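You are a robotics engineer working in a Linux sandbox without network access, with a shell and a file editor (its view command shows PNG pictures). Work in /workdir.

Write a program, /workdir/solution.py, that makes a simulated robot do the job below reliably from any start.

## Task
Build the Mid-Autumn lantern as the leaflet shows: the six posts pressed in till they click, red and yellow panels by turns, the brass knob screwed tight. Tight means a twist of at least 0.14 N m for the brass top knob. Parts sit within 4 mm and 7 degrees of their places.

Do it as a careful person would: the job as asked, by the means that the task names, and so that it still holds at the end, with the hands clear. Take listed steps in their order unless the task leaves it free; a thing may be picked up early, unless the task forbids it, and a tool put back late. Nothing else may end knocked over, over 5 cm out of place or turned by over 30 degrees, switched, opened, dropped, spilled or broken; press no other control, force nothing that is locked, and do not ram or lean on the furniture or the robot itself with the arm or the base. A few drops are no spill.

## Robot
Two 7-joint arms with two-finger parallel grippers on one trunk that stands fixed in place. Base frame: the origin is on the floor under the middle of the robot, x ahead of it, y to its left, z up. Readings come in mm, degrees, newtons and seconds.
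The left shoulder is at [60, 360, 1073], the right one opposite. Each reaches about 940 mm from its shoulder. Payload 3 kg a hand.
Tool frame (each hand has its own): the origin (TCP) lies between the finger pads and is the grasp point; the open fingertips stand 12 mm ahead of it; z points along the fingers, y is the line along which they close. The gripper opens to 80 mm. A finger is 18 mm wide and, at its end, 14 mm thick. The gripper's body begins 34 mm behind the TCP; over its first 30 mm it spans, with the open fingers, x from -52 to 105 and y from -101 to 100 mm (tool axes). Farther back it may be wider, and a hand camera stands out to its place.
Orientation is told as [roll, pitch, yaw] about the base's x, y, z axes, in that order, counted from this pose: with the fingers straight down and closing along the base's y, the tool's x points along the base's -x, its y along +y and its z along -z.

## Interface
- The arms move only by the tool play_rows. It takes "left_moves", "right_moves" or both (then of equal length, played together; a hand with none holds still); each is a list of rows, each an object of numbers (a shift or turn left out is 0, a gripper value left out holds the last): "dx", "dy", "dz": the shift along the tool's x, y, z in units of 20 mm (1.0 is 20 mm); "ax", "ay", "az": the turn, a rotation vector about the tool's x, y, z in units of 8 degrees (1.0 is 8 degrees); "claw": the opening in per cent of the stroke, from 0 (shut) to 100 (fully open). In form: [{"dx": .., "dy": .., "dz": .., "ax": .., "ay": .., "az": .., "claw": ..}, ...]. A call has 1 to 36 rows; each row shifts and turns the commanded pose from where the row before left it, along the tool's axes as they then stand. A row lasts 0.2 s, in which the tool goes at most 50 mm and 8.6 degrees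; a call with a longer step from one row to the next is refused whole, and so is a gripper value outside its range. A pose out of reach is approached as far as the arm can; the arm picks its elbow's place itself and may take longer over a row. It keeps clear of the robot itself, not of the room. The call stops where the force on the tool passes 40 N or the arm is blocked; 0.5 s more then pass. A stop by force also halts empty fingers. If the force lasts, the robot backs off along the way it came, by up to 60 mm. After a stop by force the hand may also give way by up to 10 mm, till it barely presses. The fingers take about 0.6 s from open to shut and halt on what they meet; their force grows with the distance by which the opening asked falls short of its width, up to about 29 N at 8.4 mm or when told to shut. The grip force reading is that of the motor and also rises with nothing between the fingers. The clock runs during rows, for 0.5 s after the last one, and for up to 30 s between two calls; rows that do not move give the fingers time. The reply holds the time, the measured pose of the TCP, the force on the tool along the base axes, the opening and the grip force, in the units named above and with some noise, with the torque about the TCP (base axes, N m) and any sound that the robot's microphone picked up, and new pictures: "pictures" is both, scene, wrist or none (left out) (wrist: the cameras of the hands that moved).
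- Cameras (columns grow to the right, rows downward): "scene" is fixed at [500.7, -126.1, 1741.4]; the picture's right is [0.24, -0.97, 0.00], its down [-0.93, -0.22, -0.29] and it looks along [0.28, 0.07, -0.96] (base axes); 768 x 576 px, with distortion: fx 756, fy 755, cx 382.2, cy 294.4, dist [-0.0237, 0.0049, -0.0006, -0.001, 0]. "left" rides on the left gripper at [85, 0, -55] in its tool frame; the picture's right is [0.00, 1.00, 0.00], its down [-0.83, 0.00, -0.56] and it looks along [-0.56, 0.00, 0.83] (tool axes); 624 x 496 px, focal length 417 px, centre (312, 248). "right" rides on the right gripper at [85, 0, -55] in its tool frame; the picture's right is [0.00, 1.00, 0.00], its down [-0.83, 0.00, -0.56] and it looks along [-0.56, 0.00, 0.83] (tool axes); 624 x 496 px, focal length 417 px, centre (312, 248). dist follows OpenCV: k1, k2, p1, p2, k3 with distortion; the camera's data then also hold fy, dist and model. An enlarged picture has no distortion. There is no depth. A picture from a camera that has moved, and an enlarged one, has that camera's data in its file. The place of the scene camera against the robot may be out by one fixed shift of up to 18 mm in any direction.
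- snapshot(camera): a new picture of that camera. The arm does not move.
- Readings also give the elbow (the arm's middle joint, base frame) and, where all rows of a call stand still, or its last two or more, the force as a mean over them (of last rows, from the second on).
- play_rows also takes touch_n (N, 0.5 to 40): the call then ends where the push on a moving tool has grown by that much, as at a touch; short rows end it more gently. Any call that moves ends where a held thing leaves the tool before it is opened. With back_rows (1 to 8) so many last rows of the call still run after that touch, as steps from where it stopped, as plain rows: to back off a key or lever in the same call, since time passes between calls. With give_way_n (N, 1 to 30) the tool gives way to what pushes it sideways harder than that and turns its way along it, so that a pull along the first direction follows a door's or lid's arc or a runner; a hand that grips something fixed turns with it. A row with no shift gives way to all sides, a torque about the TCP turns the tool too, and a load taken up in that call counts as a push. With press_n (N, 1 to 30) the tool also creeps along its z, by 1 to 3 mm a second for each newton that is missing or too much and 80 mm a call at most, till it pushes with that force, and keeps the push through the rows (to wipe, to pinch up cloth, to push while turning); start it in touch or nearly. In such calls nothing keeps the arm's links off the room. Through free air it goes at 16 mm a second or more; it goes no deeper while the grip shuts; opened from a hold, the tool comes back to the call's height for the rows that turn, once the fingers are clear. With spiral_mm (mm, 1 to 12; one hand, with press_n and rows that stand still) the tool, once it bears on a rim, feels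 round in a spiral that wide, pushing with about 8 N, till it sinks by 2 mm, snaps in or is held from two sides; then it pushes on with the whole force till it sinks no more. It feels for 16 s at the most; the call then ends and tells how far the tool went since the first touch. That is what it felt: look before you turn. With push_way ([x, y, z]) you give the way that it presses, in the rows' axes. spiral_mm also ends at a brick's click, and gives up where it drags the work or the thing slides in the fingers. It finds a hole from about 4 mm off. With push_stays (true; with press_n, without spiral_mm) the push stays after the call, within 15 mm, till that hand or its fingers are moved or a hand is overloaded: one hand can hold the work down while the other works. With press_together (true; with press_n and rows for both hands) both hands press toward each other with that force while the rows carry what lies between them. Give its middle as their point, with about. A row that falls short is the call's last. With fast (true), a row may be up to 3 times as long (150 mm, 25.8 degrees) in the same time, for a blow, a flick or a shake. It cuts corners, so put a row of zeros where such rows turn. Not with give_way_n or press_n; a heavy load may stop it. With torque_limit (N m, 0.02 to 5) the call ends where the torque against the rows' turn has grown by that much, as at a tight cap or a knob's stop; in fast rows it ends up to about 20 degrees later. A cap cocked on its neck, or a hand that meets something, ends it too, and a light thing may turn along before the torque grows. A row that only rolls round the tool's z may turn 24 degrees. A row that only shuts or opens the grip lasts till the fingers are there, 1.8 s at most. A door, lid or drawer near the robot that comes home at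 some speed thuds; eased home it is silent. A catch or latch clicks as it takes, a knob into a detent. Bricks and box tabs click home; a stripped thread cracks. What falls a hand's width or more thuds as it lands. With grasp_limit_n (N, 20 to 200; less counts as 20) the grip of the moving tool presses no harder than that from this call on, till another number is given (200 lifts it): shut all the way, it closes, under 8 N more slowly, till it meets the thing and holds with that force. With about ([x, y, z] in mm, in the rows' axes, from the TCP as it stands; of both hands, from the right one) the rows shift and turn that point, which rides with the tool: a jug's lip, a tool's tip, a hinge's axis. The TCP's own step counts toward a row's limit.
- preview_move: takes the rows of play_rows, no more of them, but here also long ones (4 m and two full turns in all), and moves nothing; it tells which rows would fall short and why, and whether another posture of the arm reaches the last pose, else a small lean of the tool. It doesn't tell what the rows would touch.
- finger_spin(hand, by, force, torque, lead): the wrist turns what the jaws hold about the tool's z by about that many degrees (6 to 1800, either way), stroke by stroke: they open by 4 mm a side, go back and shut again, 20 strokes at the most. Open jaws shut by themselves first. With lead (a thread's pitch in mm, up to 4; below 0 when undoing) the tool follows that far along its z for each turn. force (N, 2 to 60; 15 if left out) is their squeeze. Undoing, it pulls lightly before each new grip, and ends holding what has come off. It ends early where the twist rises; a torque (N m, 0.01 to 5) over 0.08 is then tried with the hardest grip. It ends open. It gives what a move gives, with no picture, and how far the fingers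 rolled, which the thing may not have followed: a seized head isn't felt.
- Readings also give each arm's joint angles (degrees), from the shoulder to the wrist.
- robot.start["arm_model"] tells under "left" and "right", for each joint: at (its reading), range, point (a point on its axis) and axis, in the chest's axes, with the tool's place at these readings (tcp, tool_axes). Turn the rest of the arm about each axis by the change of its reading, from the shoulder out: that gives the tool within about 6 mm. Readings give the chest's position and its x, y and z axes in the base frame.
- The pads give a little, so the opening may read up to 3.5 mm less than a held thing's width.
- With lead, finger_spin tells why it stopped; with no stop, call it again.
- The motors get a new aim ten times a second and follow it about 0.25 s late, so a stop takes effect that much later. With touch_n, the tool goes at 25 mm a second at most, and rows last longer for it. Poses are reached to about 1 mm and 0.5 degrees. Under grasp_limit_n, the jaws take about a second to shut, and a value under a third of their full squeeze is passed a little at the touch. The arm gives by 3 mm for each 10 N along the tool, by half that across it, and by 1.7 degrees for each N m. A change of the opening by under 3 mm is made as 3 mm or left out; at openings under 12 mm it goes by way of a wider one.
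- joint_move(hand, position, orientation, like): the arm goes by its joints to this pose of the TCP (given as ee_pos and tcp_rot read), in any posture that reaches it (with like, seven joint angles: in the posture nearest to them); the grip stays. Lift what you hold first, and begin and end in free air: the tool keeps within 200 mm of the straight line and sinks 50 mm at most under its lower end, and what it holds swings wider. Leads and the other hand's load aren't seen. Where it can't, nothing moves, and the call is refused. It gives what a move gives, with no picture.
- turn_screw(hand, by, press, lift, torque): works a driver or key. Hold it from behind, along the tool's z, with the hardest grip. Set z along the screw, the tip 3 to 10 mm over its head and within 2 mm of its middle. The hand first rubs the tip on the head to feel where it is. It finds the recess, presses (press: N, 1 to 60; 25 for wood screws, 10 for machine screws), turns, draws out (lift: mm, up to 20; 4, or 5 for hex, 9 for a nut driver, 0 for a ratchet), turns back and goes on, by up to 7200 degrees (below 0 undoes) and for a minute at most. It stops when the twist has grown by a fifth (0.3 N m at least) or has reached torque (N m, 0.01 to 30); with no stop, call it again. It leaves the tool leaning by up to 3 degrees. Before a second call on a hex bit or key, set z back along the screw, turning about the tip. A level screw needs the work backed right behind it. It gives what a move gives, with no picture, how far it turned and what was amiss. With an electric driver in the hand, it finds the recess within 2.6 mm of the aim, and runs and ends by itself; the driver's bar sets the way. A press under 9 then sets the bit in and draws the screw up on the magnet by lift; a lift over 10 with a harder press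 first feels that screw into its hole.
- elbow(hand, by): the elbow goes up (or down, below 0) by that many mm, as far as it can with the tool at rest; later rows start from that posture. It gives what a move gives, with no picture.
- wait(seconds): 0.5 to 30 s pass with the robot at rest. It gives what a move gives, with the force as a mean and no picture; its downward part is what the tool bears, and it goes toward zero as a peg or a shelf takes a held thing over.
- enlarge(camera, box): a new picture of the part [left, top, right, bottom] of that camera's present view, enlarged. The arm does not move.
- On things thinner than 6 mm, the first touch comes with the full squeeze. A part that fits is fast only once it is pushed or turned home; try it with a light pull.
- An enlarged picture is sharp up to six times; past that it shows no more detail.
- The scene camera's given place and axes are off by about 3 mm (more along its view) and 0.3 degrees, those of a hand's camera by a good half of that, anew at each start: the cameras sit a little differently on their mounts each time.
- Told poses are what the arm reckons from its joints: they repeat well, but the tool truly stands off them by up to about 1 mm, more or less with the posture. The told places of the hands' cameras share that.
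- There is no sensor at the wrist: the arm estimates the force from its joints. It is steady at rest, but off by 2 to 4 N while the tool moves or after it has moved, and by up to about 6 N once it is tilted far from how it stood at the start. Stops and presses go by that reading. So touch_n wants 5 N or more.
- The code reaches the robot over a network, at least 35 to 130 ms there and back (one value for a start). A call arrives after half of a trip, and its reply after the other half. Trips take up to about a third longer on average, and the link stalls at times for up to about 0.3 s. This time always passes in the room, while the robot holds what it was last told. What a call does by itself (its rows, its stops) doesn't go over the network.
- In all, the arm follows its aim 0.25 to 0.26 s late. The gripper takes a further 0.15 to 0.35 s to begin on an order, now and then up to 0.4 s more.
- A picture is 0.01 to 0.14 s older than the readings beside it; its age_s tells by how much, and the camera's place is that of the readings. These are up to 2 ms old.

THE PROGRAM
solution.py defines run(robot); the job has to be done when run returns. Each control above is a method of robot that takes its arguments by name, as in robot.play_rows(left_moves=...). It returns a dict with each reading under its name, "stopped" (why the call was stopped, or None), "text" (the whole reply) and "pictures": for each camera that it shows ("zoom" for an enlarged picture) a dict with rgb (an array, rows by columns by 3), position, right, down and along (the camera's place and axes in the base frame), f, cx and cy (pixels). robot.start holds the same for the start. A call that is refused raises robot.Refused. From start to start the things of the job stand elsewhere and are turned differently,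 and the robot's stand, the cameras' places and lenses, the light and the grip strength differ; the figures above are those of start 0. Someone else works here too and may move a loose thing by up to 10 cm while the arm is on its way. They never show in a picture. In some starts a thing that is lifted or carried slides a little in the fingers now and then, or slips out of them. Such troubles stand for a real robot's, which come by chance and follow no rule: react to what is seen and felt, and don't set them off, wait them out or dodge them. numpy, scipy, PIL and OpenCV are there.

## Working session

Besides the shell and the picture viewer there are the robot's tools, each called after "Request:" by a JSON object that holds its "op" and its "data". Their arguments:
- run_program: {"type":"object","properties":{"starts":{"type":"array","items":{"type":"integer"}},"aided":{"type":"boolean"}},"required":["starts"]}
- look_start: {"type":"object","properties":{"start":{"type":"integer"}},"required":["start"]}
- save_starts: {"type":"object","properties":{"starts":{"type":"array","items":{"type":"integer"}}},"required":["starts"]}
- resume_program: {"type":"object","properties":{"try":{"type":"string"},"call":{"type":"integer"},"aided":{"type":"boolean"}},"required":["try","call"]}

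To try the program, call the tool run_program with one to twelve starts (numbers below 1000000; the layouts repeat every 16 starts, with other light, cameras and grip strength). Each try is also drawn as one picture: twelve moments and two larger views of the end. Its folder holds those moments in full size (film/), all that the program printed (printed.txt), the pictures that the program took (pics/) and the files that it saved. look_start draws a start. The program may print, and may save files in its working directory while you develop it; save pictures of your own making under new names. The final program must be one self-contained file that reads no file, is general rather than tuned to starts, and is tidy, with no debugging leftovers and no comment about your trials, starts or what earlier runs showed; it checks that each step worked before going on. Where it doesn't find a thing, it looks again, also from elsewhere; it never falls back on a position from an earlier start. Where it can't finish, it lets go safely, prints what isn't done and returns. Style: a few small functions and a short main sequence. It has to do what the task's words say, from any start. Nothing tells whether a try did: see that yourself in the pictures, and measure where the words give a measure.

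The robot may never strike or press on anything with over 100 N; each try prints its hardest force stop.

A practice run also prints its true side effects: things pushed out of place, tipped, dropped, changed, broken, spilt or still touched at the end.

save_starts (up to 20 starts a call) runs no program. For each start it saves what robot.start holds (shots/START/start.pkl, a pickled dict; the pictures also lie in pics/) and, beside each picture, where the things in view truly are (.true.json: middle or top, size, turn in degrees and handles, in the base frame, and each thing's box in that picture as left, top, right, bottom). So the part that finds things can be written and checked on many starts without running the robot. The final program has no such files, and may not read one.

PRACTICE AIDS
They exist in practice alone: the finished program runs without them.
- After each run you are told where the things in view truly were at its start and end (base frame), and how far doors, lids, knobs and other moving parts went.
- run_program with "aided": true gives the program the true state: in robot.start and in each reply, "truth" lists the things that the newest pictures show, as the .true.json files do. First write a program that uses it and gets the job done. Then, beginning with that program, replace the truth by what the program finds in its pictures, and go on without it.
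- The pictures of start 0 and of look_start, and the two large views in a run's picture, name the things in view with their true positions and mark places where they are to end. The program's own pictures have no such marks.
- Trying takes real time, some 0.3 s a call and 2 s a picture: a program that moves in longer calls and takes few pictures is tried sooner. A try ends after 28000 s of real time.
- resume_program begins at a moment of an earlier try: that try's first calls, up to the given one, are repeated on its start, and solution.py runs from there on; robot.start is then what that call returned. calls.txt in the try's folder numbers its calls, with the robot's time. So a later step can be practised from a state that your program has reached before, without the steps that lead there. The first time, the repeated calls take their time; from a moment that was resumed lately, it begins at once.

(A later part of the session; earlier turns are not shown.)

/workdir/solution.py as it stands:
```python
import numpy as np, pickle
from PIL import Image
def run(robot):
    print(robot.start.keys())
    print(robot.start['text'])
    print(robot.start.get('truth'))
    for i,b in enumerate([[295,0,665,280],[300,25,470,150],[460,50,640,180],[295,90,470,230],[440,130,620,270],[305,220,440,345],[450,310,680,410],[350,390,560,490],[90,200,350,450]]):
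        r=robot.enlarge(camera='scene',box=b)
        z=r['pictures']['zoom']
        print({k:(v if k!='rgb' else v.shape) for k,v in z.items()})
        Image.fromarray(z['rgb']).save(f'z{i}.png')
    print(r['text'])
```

View /workdir/tmp/sheet0.png

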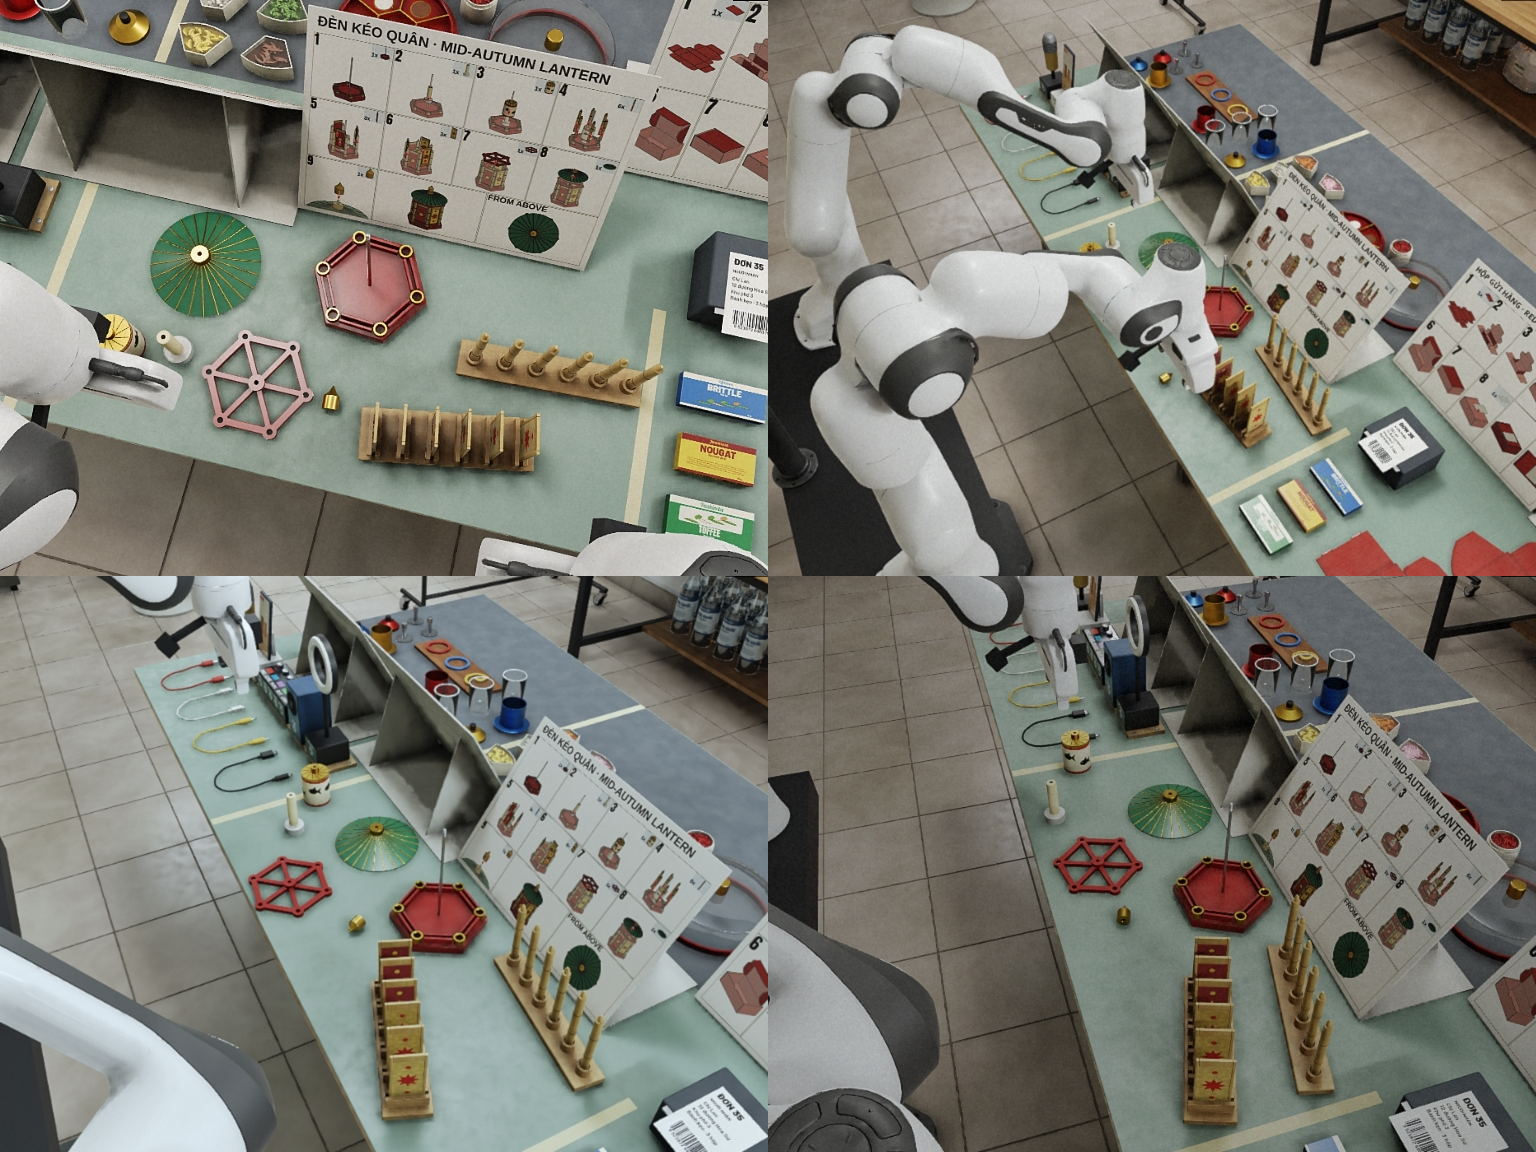

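View /workdir/tmp/sheet1.png

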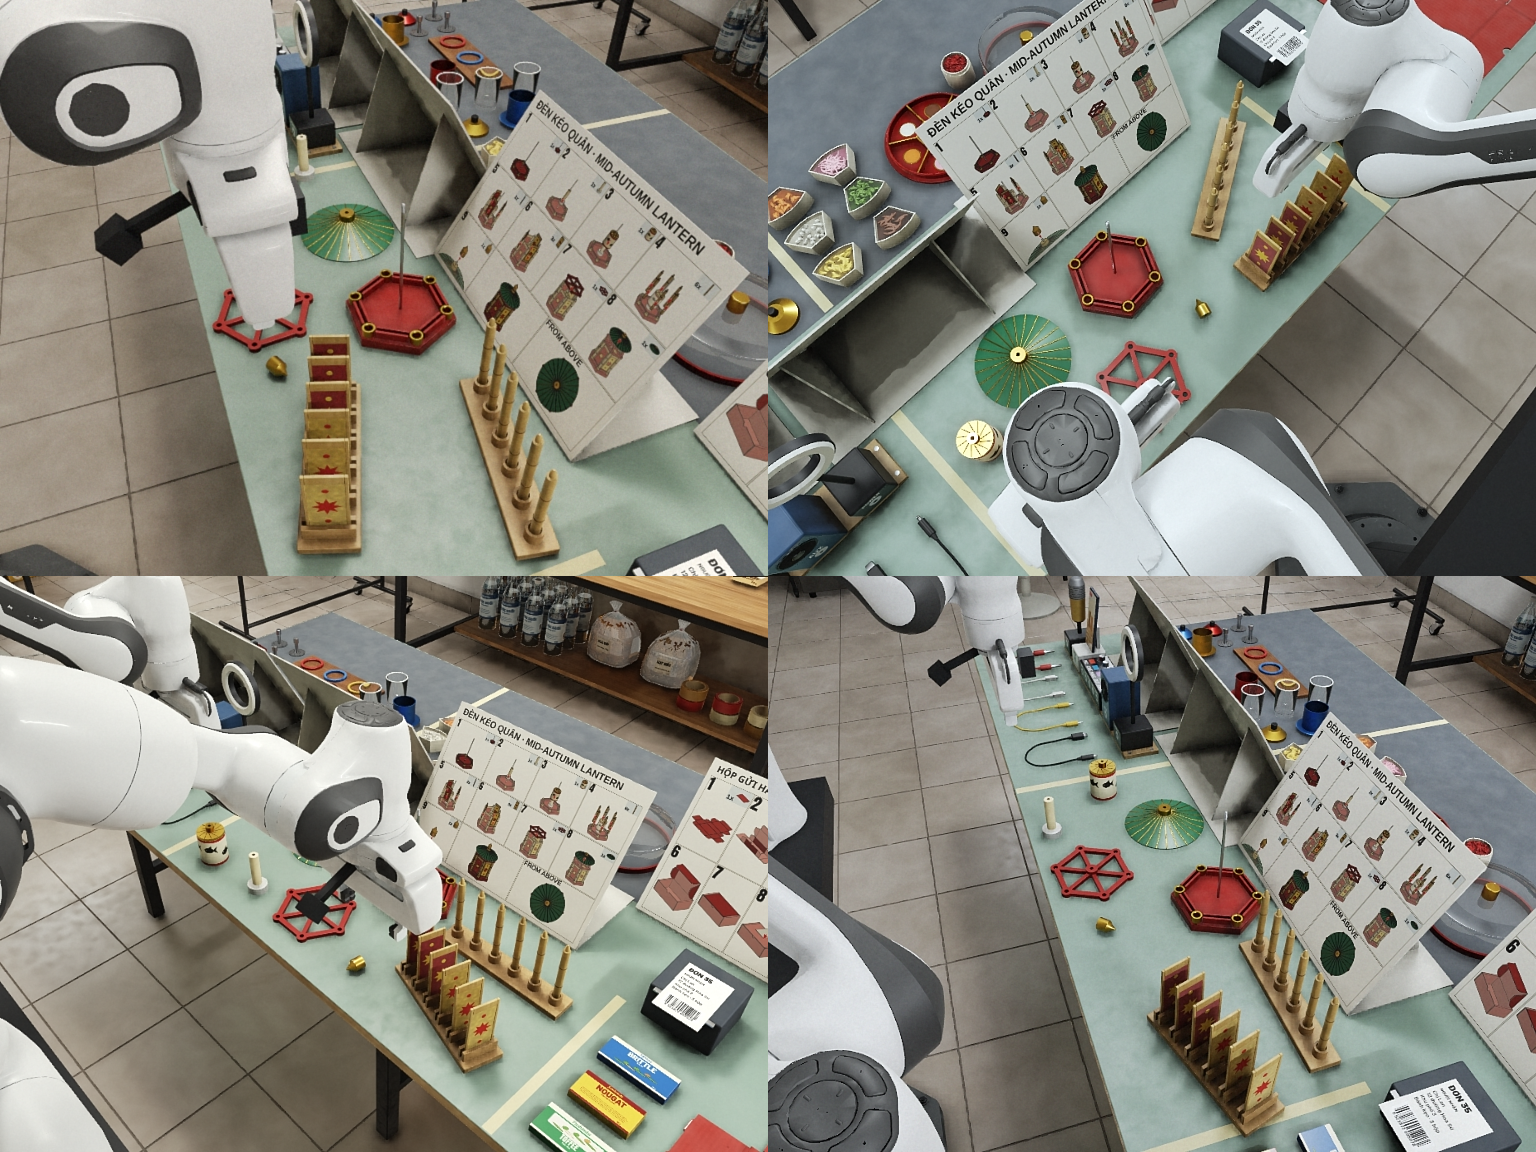

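View /workdir/tmp/sheet2.png

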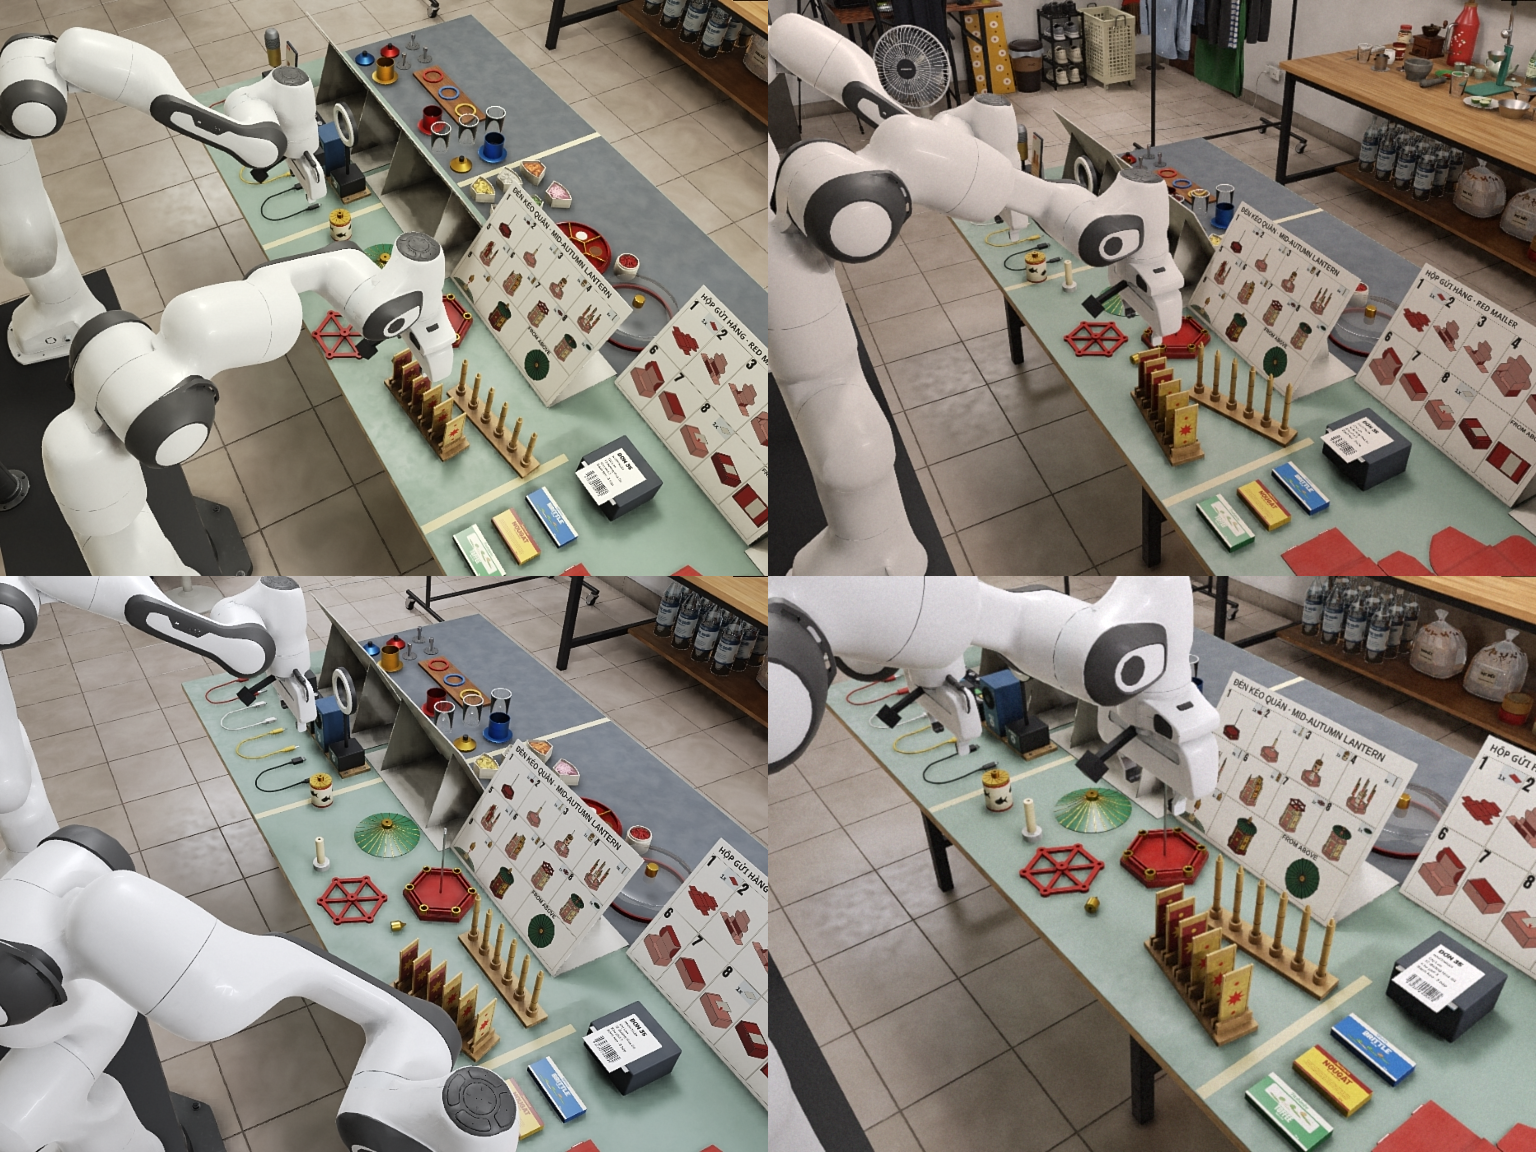

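View /workdir/tmp/sheet3.png

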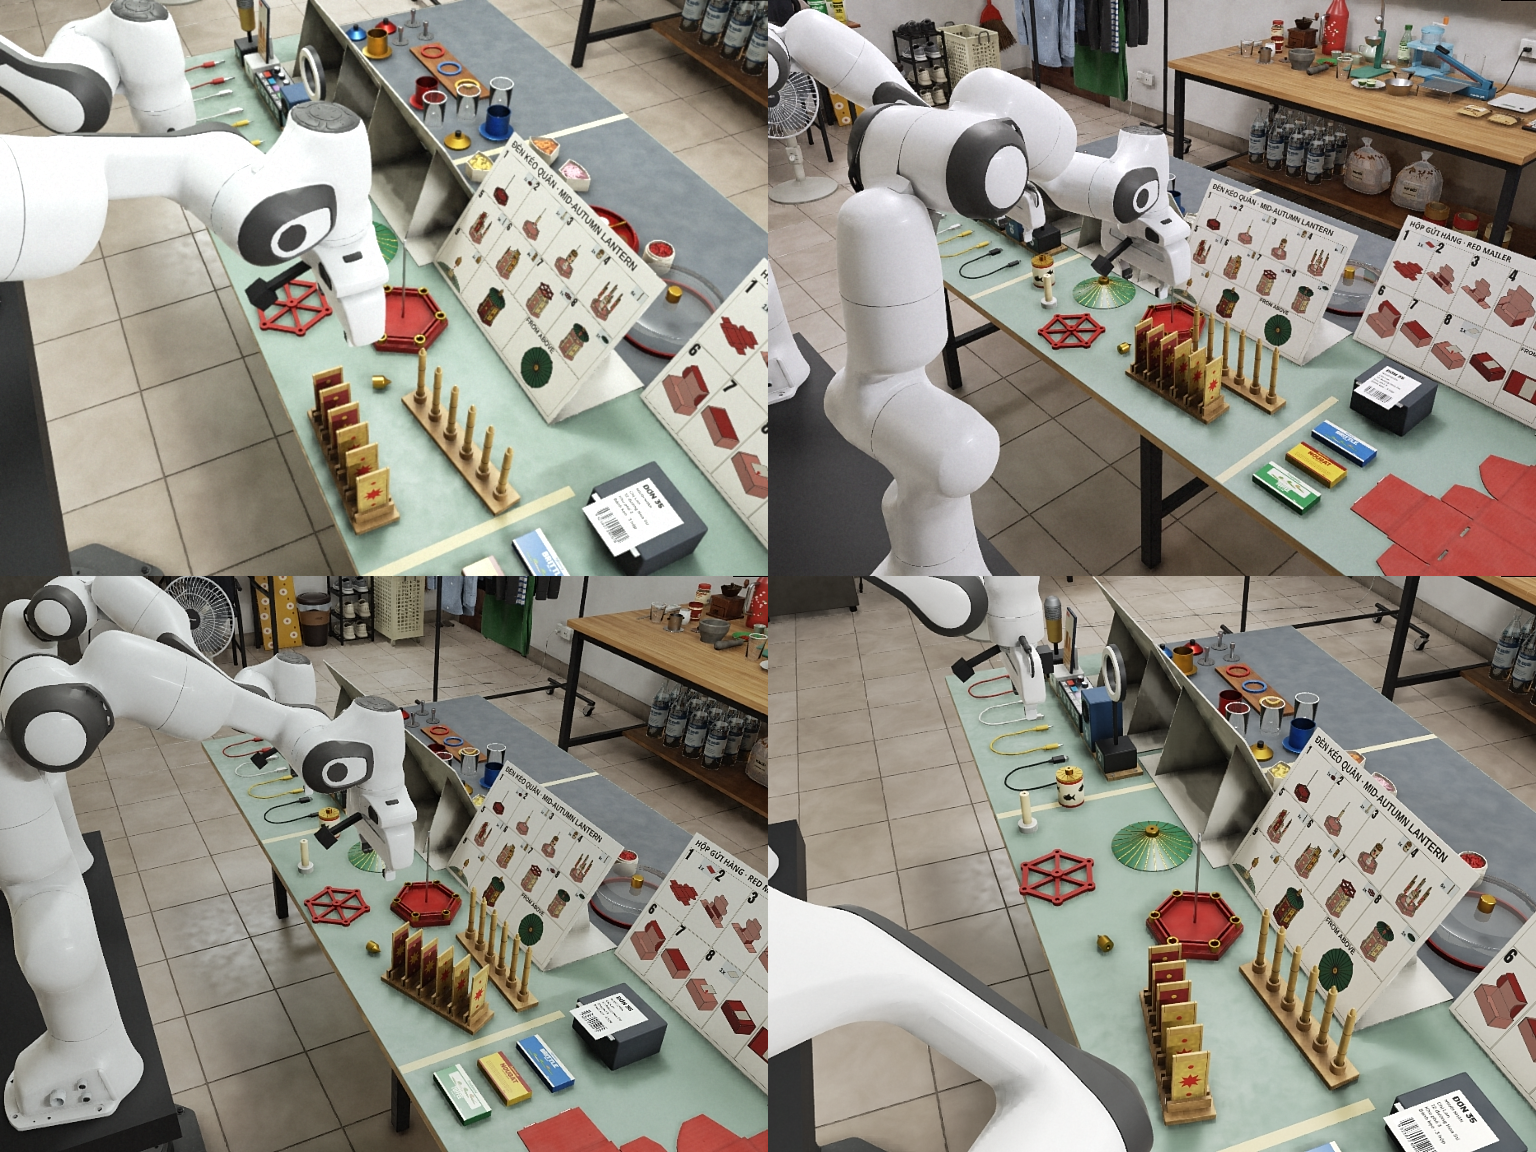

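```bash
cd /workdir; mkdir -p dev; cat > dev/lib0.py <<'EOF'
import numpy as np, pickle, json
from PIL import Image
from scipy.spatial.transform import Rotation as Rot
R0=np.diag([-1.,1,-1])
def rot(rpy): return Rot.from_euler('xyz',rpy,degrees=True).as_matrix()@R0
class B:
    def __init__(s,robot): s.r=robot; s.last=robot.start; s.n=0
    def pose(s,h): return np.array(s.last[h+'_ee_pos'],float),rot(s.last[h+'_tcp_rot'])
    def rows(s,h,p,R,step=30,turn=7,claw=None,n=None):
        p0,Rm=s.pose(h); p=np.array(p,float)
        w=Rot.from_matrix(Rm.T@R).as_rotvec()
        n=n or max(1,int(np.ceil(max(np.linalg.norm(p-p0)/step,np.degrees(np.linalg.norm(w))/turn))))
        out=[]
        for i in range(n):
            Ri=Rm@Rot.from_rotvec(w*i/n).as_matrix()
            d=Ri.T@(p-p0)/n/20; a=np.degrees(w)/n/8
            row=dict(zip(['dx','dy','dz','ax','ay','az'],map(float,[*d,*a])))
            if claw is not None: row['claw']=claw/0.8
            out.append(row)
        return out
    def play(s,h,rows,**k):
        s.last=s.r.play_rows(**{h+'_moves':rows},**k); return s.last
    def go(s,h,p,rpy,step=30,claw=None,show=True,**k):
        R=rot(rpy) if np.ndim(rpy)==1 else rpy
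        rows=s.rows(h,p,R,step=step,claw=claw)
        for i in range(0,len(rows),36): r=s.play(h,rows[i:i+36],**k)
        if show: s.show(h,f'go {np.round(p,1).tolist()} {np.round(rpy,1).tolist() if np.ndim(rpy)==1 else ""}')
        return r
    def show(s,h,t=''):
        r=s.last
        print(t,'->',h,r['time'],r[h+'_ee_pos'],r[h+'_tcp_rot'],'F',r[h+'_wrist_force'],'T',r[h+'_wrist_torque'],'w',r[h+'_gripper_width'],r[h+'_gripper_force'],'q',r[h+'_joint angles'],r['stopped'],r.get('sound'))
    def grip(s,h,mm,n=1,**k):
        s.play(h,[{'claw':mm/0.8}]*n,**k); s.show(h,f'grip {mm}')
    def save(s,pic,name,r):
        Image.fromarray(pic['rgb']).save(name+'.png')
        d={k:(v.tolist() if hasattr(v,'tolist') else v) for k,v in pic.items() if k!='rgb'}
        d['state']={k:v for k,v in s.last.items() if 'ee_pos' in k or 'tcp_rot' in k or 'width' in k}
        json.dump(d,open(name+'.json','w'))
    def snap(s,c,name):
        r=s.r.snapshot(camera=c); s.save(r['pictures'][c],name,r); s.__dict__['pic_'+c]=r['pictures'][c]; return r['pictures'][c]
    def cam(s,h):
        if h=='scene':
            c=s.r.start['pictures']['scene']; return c['position'],np.array([c['right'],c['down'],c['along']]),c['f'],c['cx'],c['cy']
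        p,R=s.pose(h)
        M=np.array([[0,1,0],[-.8268,0,-.5625],[-.5625,0,.8268]])
        return p+R@[85,0,-55],M@R.T,416.7,312,248
    def zoom(s,h,P,half,name):
        c,M,f,cx,cy=s.cam(h); q=M@(np.array(P)-c); u,v=cx+f*q[0]/q[2],cy+f*q[1]/q[2]; r=f*half/q[2]
        W,H=(768,576) if h=='scene' else (624,496)
        box=[max(0,u-r*W/H),max(0,v-r),min(W,u+r*W/H),min(H,v+r)]
        try:
            r=s.r.enlarge(camera=h,box=[int(x) for x in box]); s.save(r['pictures']['zoom'],name,r)
        except s.r.Refused as e: print(name,'refused',e)
EOF
cat > dev/e1.py <<'EOF'
def run(robot):
    b=B(robot)
    for h,p,rpy in [('right',[824,-41,940],[0,0,0]),('right',[790,-41,940],[0,0,0]),('right',[770,-41,940],[0,0,0]),('right',[824,-41,860],[0,-30,22]),('right',[890,-41,860],[0,-45,22])]:
        r=robot.preview_move(**{h+'_moves':b.rows(h,p,rot(rpy))}); print(p,rpy,r['text'][:600])
    b.go('left',[560,300,1050],[0,0,0])
    b.go('right',[600,-30,900],[0,0,0])
    print(b.last['text'])
    b.snap('right','a0')
    b.zoom('right',[665,-25,730],25,'knob0')
    b.zoom('right',[655,75,730],80,'frame0')
    b.go('right',[700,-40,900],[0,-10,0])
    b.snap('right','a1')
    b.zoom('right',[824,-41,740],80,'base0')
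    b.zoom('right',[760,-41,740],30,'base1')
    b.zoom('right',[824,-41,915],20,'rod0')
    b.go('right',[600,-200,1000],[0,0,0])
    b.go('right',[600,-200,930],[0,0,0])
    b.snap('right','a2')
    b.zoom('right',[755,-202,800],70,'post0')
    b.zoom('right',[755,-202,850],20,'post1')
    b.zoom('right',[755,-202,740],25,'post2')
    b.zoom('right',[638,-169,790],70,'pan0')
    b.go('left',[640,220,900],[0,0,0])
    b.snap('left','a3')
    b.zoom('left',[664,267,760],50,'drum0')
    b.zoom('left',[674,192,760],50,'candle0')
    b.zoom('left',[805,195,745],70,'roof0')
    b.go('left',[600,200,1000],[0,0,0])
    b.go('left',[600,200,820],[0,-45,-10]) if 0 else None
    b.go('right',[600,-150,1000],[0,0,0])
    b.go('left',[600,120,1040],[0,-55,-90])
    b.snap('left','hand0')
    b.zoom('left',[600,-150,1040],100,'hand1')
    b.go('right',[600,-150,1000],[0,0,-90])
    b.zoom('left',[600,-150,1040],100,'hand2')
    b.go('right',[600,-150,1000],[0,0,0])
    b.go('left',[600,250,1040],[0,0,0])
    b.go('right',[700,-90,1000],[0,-30,22])
    b.go('right',[790,-55,900],[0,-30,22],claw=40)
    b.go('right',[824,-41,870],[0,-30,22],claw=40,touch_n=8)
    b.snap('right','a4')
    b.snap('scene','a5')
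EOF
cat dev/lib0.py dev/e1.py > solution.py
```

```text
(no output)
```

Request:
{"op": "run_program", "data": {"starts": [0]}}

```text
start 0: the program ran to its end; ended at 41 s after 41 calls; force stops 0; side effects: none; picture: runs/003_start0/film.png
truly, at the start (base frame, mm): lantern base middle [824.0, -41.0, 822.0], turned -94.0 degrees; red silk panel middle [626.0, -97.0, 790.0], turned 9.0 degrees; yellow silk panel middle [644.0, -207.0, 790.0], turned 9.0 degrees; red silk panel middle [632.0, -132.0, 790.0], turned 9.0 degrees; shadow drum middle [664.0, 267.0, 759.0], turned 13.0 degrees; yellow silk panel middle [650.0, -244.0, 790.0], turned 9.0 degrees; red silk panel middle [638.0, -169.0, 790.0], turned 9.0 degrees; yellow silk panel middle [657.0, -284.0, 790.0], turned 9.0 degrees; green lantern roof middle [805.0, 195.0, 741.0], turned -90.0 degrees; electric candle middle [674.0, 192.0, 762.0], turned 8.0 degrees; six-sided top frame middle [655.0, 75.0, 727.0], turned -90.0 degrees; bamboo post middle [755.0, -202.0, 797.0], turned 3.0 degrees; bamboo post middle [757.0, -244.0, 797.0], turned 3.0 degrees; bamboo post middle [759.0, -286.0, 797.0], turned 3.0 degrees; bamboo post middle [761.0, -328.0, 797.0], turned 3.0 degrees; bamboo post middle [763.0, -370.0, 797.0], turned 3.0 degrees
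truly, at the end (base frame, mm): lantern base middle [824.0, -41.0, 822.0], turned -94.0 degrees; red silk panel middle [626.0, -97.0, 790.0], turned 9.0 degrees; yellow silk panel middle [644.0, -207.0, 790.0], turned 9.0 degrees; red silk panel middle [632.0, -132.0, 790.0], turned 9.0 degrees; shadow drum middle [664.0, 267.0, 759.0], turned 13.0 degrees; yellow silk panel middle [650.0, -244.0, 790.0], turned 9.0 degrees; red silk panel middle [638.0, -169.0, 790.0], turned 9.0 degrees; yellow silk panel middle [657.0, -284.0, 790.0], turned 9.0 degrees; green lantern roof middle [805.0, 195.0, 741.0], turned -90.0 degrees; electric candle middle [674.0, 192.0, 762.0], turned 8.0 degrees; six-sided top frame middle [655.0, 75.0, 727.0], turned -90.0 degrees; bamboo post middle [755.0, -202.0, 797.0], turned 3.0 degrees; bamboo post middle [757.0, -244.0, 797.0], turned 3.0 degrees; bamboo post middle [759.0, -286.0, 797.0], turned 3.0 degrees; bamboo post middle [761.0, -328.0, 797.0], turned 3.0 degrees; bamboo post middle [763.0, -370.0, 797.0], turned 3.0 degrees
, -40.2, 900.5] [0.2, -9.7, 0.1] F [-1.1, 0.2, 0.6] T [0.02, -0.07, -0.12] w 79.9 0.1 q [18.6, 36.5, 10.0, 94.5, -15.2, 41.5, 36.8] None None
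rod0 refused 540 is not a number from 0 to 496
go [600, -200, 1000] [0, 0, 0] -> right 11.1 [598.6, -199.8, 999.3] [0.2, -0.6, -0.1] F [0.2, 0.6, 1.1] T [0.02, 0.01, -0.1] w 79.9 0.2 q [5.0, 6.8, 11.8, 121.4, -1.8, 51.3, 17.8] None None
go [600, -200, 930] [0, 0, 0] -> right 12.3 [600.1, -199.6, 930.4] [-0.5, 0.1, 0.0] F [-0.4, -1.6, 1.2] T [0.1, -0.14, -0.08] w 79.9 0.0 q [5.7, 13.6, 11.1, 123.4, -4.4, 43.5, 19.7] None None
go [640, 220, 900] [0, 0, 0] -> left 16.2 [640.5, 219.9, 900.1] [0.1, 0.1, 0.0] F [-0.6, 0.7, -0.2] T [-0.01, -0.01, 0.05] w 79.9 0.1 q [9.9, 21.3, 3.7, 116.8, -2.1, 42.1, 15.0] None None
go [600, 200, 1000] [0, 0, 0] -> left 18.9 [599.7, 200.1, 1000.4] [0.0, -0.1, 0.0] F [-1.4, 0.3, -1.3] T [0.03, -0.14, 0.02] w 79.9 0.0 q [11.3, 6.9, 5.3, 120.8, -0.9, 52.2, 17.1] None None
go [600, -150, 1000] [0, 0, 0] -> right 20.1 [599.7, -149.5, 999.7] [0.1, -0.2, -0.1] F [-0.5, -0.1, 0.1] T [-0.12, -0.08, 0.04] w 79.9 0.2 q [8.4, 9.7, 13.4, 117.4, -2.8, 52.9, 23.3] None None
go [600, 120, 1040] [0, -55, -90] -> left 23.7 [599.5, 120.1, 1040.0] [0.2, -55.1, -89.9] F [-0.4, 0.1, -1.0] T [0.08, -0.02, 0.11] w 79.9 0.0 q [3.0, 7.7, 9.0, 122.0, 66.5, 59.4, -119.5] None None
go [600, -150, 1000] [0, 0, -90] -> right 27.6 [599.9, -149.3, 999.8] [0.0, 0.0, -89.9] F [1.0, 0.2, -0.2] T [-0.02, 0.08, -0.07] w 79.9 0.0 q [15.2, 9.7, 6.4, 117.1, -1.3, 53.3, 112.1] None None
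go [600, -150, 1000] [0, 0, 0] -> right 31.2 [599.9, -150.8, 1000.1] [-0.1, 0.1, 0.4] F [0.9, -0.4, 1.6] T [-0.03, 0.12, 0.02] w 79.9 0.1 q [8.9, 9.9, 12.8, 117.0, -2.8, 53.6, 22.8] None None
go [600, 250, 1040] [0, 0, 0] -> left 34.8 [599.7, 249.6, 1040.5] [0.2, 0.0, 0.3] F [0.1, 1.3, 0.0] T [-0.02, 0.1, 0.16] w 79.9 0.0 q [3.4, 2.4, 8.3, 120.3, -0.6, 57.4, 12.4] None None
go [700, -90, 1000] [0, -30, 22] -> right 36.6 [700.3, -89.5, 1000.1] [0.0, -29.6, 22.1] F [-0.9, -0.7, 1.5] T [0.17, -0.08, 0.1] w 79.9 0.0 q [9.6, 20.0, 13.1, 114.3, -13.1, 17.0, 10.2] None None
go [790, -55, 900] [0, -30, 22] -> right 38.2 [790.2, -55.4, 900.6] [0.0, -30.0, 22.1] F [-0.2, 0.2, 2.0] T [0.02, 0.12, -0.06] w 40.0 0.0 q [14.6, 44.4, 8.7, 89.7, -16.2, 16.7, 11.4] None None
go [824, -41, 870] [0, -30, 22] -> right 40.7 [824.0, -41.8, 869.6] [0.0, -30.3, 21.7] F [-1.3, 1.8, 1.5] T [-0.14, -0.01, -0.1] w 40.0 0.0 q [16.0, 54.1, 8.1, 76.9, -15.8, 19.5, 10.7] None None
```

```bash
cd /workdir; head -c 4200 runs/003_start0/printed.txt; cat > dev/mont.py <<'EOF'
import sys
from PIL import Image, ImageDraw
# mont.py out cols scale files...
out,cols,sc=sys.argv[1],int(sys.argv[2]),float(sys.argv[3]); fs=sys.argv[4:]
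ims=[Image.open(f).convert('RGB') for f in fs]
w=int(max(i.width for i in ims)*sc); h=int(max(i.height for i in ims)*sc)
S=Image.new('RGB',(w*cols,h*((len(ims)+cols-1)//cols)))
for k,(i,f) in enumerate(zip(ims,fs)):
    i=i.resize((int(i.width*sc),int(i.height*sc)),Image.LANCZOS); ImageDraw.Draw(i).text((3,3),f.split('/')[-1],fill=(255,0,255))
    S.paste(i,(w*(k%cols),h*(k//cols)))
S.save(out)
EOF
cd runs/003_start0; python3 ../../dev/mont.py ../../tmp/m1.png 2 1 knob0.png frame0.png base0.png base1.png;  python3 ../../dev/mont.py ../../tmp/m2.png 3 0.8 post0.png post1.png post2.png pan0.png drum0.png candle0.png; python3 ../../dev/mont.py ../../tmp/m3.png 3 0.8 roof0.png hand0.png hand1.png hand2.png a4.png a0.png
```

```text
[824, -41, 940] [0, 0, 0] right hand would fall short: row 15 (row 15: the arm is stretched; short by 27.0 mm and 0.0 degrees; no clear posture reaches the last pose from here; it does with the tool turned by [21.0, -21.0, 0.0] degrees about the base axes)
[790, -41, 940] [0, 0, 0] every row is in reach
[770, -41, 940] [0, 0, 0] every row is in reach
[824, -41, 860] [0, -30, 22] every row is in reach
[890, -41, 860] [0, -45, 22] every row is in reach
go [560, 300, 1050] [0, 0, 0] -> left 2.1 [560.0, 300.7, 1050.3] [-0.1, 0.0, 0.0] F [0.1, 0.4, -1.9] T [0.07, -0.02, 0.1] w 79.9 0.0 q [5.7, -6.2, 1.0, 129.1, 0.3, 57.1, 6.6] None None
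go [600, -30, 900] [0, 0, 0] -> right 5.1 [599.5, -28.6, 900.5] [-0.1, 0.1, 0.0] F [-0.3, -1.6, 0.8] T [0.17, -0.06, -0.05] w 79.9 0.0 q [17.8, 27.3, 14.8, 108.1, -9.5, 45.9, 37.7] None None
time: 5.1
left_ee_pos: [559.7, 300.1, 1050.4]
left_tcp_rot: [0.0, 0.0, 0.0]
left_wrist_force: [0.3, 0.9, -1.8]
left_wrist_torque: [-0.05, -0.03, 0.16]
left_gripper_width: 79.9
left_gripper_force: 0.0
left_joint angles: [5.7, -6.2, 1.1, 129.0, 0.1, 57.2, 6.7]
left_elbow: [107.9, 354.1, 1396.0]
right_ee_pos: [599.5, -28.6, 900.5]
right_tcp_rot: [-0.1, 0.1, 0.0]
right_wrist_force: [-0.3, -1.6, 0.8]
right_wrist_torque: [0.17, -0.06, -0.05]
right_gripper_width: 79.9
right_gripper_force: 0.0
right_joint angles: [17.8, 27.3, 14.8, 108.1, -9.5, 45.9, 37.7]
right_elbow: [258.8, -274.0, 1317.0]
right joints allow a turn about the tool's z of: [90.0, -270.0]
chest position: [-0.1, 0.2, 1073.1]
chest axes: [[1.0, 0.0, 0.0001], [0.0, 1.0, 0.0], [-0.0001, 0.0, 1.0]]
go [700, -40, 900] [0, -10, 0] -> right 7.6 [699.9, -40.2, 900.5] [0.2, -9.7, 0.1] F [-1.1, 0.2, 0.6] T [0.02, -0.07, -0.12] w 79.9 0.1 q [18.6, 36.5, 10.0, 94.5, -15.2, 41.5, 36.8] None None
rod0 refused 540 is not a number from 0 to 496
go [600, -200, 1000] [0, 0, 0] -> right 11.1 [598.6, -199.8, 999.3] [0.2, -0.6, -0.1] F [0.2, 0.6, 1.1] T [0.02, 0.01, -0.1] w 79.9 0.2 q [5.0, 6.8, 11.8, 121.4, -1.8, 51.3, 17.8] None None
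go [600, -200, 930] [0, 0, 0] -> right 12.3 [600.1, -199.6, 930.4] [-0.5, 0.1, 0.0] F [-0.4, -1.6, 1.2] T [0.1, -0.14, -0.08] w 79.9 0.0 q [5.7, 13.6, 11.1, 123.4, -4.4, 43.5, 19.7] None None
go [640, 220, 900] [0, 0, 0] -> left 16.2 [640.5, 219.9, 900.1] [0.1, 0.1, 0.0] F [-0.6, 0.7, -0.2] T [-0.01, -0.01, 0.05] w 79.9 0.1 q [9.9, 21.3, 3.7, 116.8, -2.1, 42.1, 15.0] None None
go [600, 200, 1000] [0, 0, 0] -> left 18.9 [599.7, 200.1, 1000.4] [0.0, -0.1, 0.0] F [-1.4, 0.3, -1.3] T [0.03, -0.14, 0.02] w 79.9 0.0 q [11.3, 6.9, 5.3, 120.8, -0.9, 52.2, 17.1] None None
go [600, -150, 1000] [0, 0, 0] -> right 20.1 [599.7, -149.5, 999.7] [0.1, -0.2, -0.1] F [-0.5, -0.1, 0.1] T [-0.12, -0.08, 0.04] w 79.9 0.2 q [8.4, 9.7, 13.4, 117.4, -2.8, 52.9, 23.3] None None
go [600, 120, 1040] [0, -55, -90] -> left 23.7 [599.5, 120.1, 1040.0] [0.2, -55.1, -89.9] F [-0.4, 0.1, -1.0] T [0.08, -0.02, 0.11] w 79.9 0.0 q [3.0, 7.7, 9.0, 122.0, 66.5, 59.4, -119.5] None None
go [600, -150, 1000] [0, 0, -90] -> right 27.6 [599.9, -149.3, 999.8] [0.0, 0.0, -89.9] F [1.0, 0.2, -0.2] T [-0.02, 0.08, -0.07] w 79.9 0.0 q [15.2, 9.7, 6.4, 117.1, -1.3, 53.3, 112.1] None None
go [600, -150, 1000] [0, 0, 0] -> right 31.2 [599.9, -150.8, 1000.1] [-0.1, 0.1, 0.4] F [0.9, -0.4, 1.6] T [-0.03, 0.12, 0.02] w 79.9 0.1 q [8.9, 9.9, 12.8, 117.0, -2.8, 53.6, 22.8] None None
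go [600, 250, 1040] [0, 0, 0] -> left 34.8 [599.7, 249.6, 1040.5] [0.2, 0.0, 0.3] F [0.1, 1.3, 0.0] T [-0.02, 0.1, 0.16] w 79.9 0.0 q [3.4, 2.4, 8.3, 120.3, -0.6, 57.4, 12.4] None None
go [700, -90, 1000] [0, -30, 22] -> right 36.6 [700.3, -89.5, 1000.1] [0.0, -29.6, 22.1] F [-0.9, -0.7, 1.5] T [0.17, -0.08, 0.1] w 79.9 0.0 q [9.6, 20.0, 13.1, 114.3, -13.1, 17.0, 10.2] None None
go [790, -55, 900] [0, -30, 22] -> right 38.2 [790.2, -55.4, 900.6] [0.0, -30.0, 22.1] F [-0.2, 0.2, 2.0] T [0.02, 0.12, -0.06] w 40.0 0.0 q [14.6, 44.4, 8.7, 89.7, -16.2, 16.7, 11.4] None None
go [824, -41, 870] [0, -30, 22] -> right 40.7 [824.0, -41.8, 869.6] [0.0, -30.3, 21.7] F [-1.3, 1.8, 1.5] T [-0.14, -0.01, -0.1] w 40.0 0.0 q [16.0, 54.1, 8.1, 76.9, -15.8, 19.5, 10.7] None None
```

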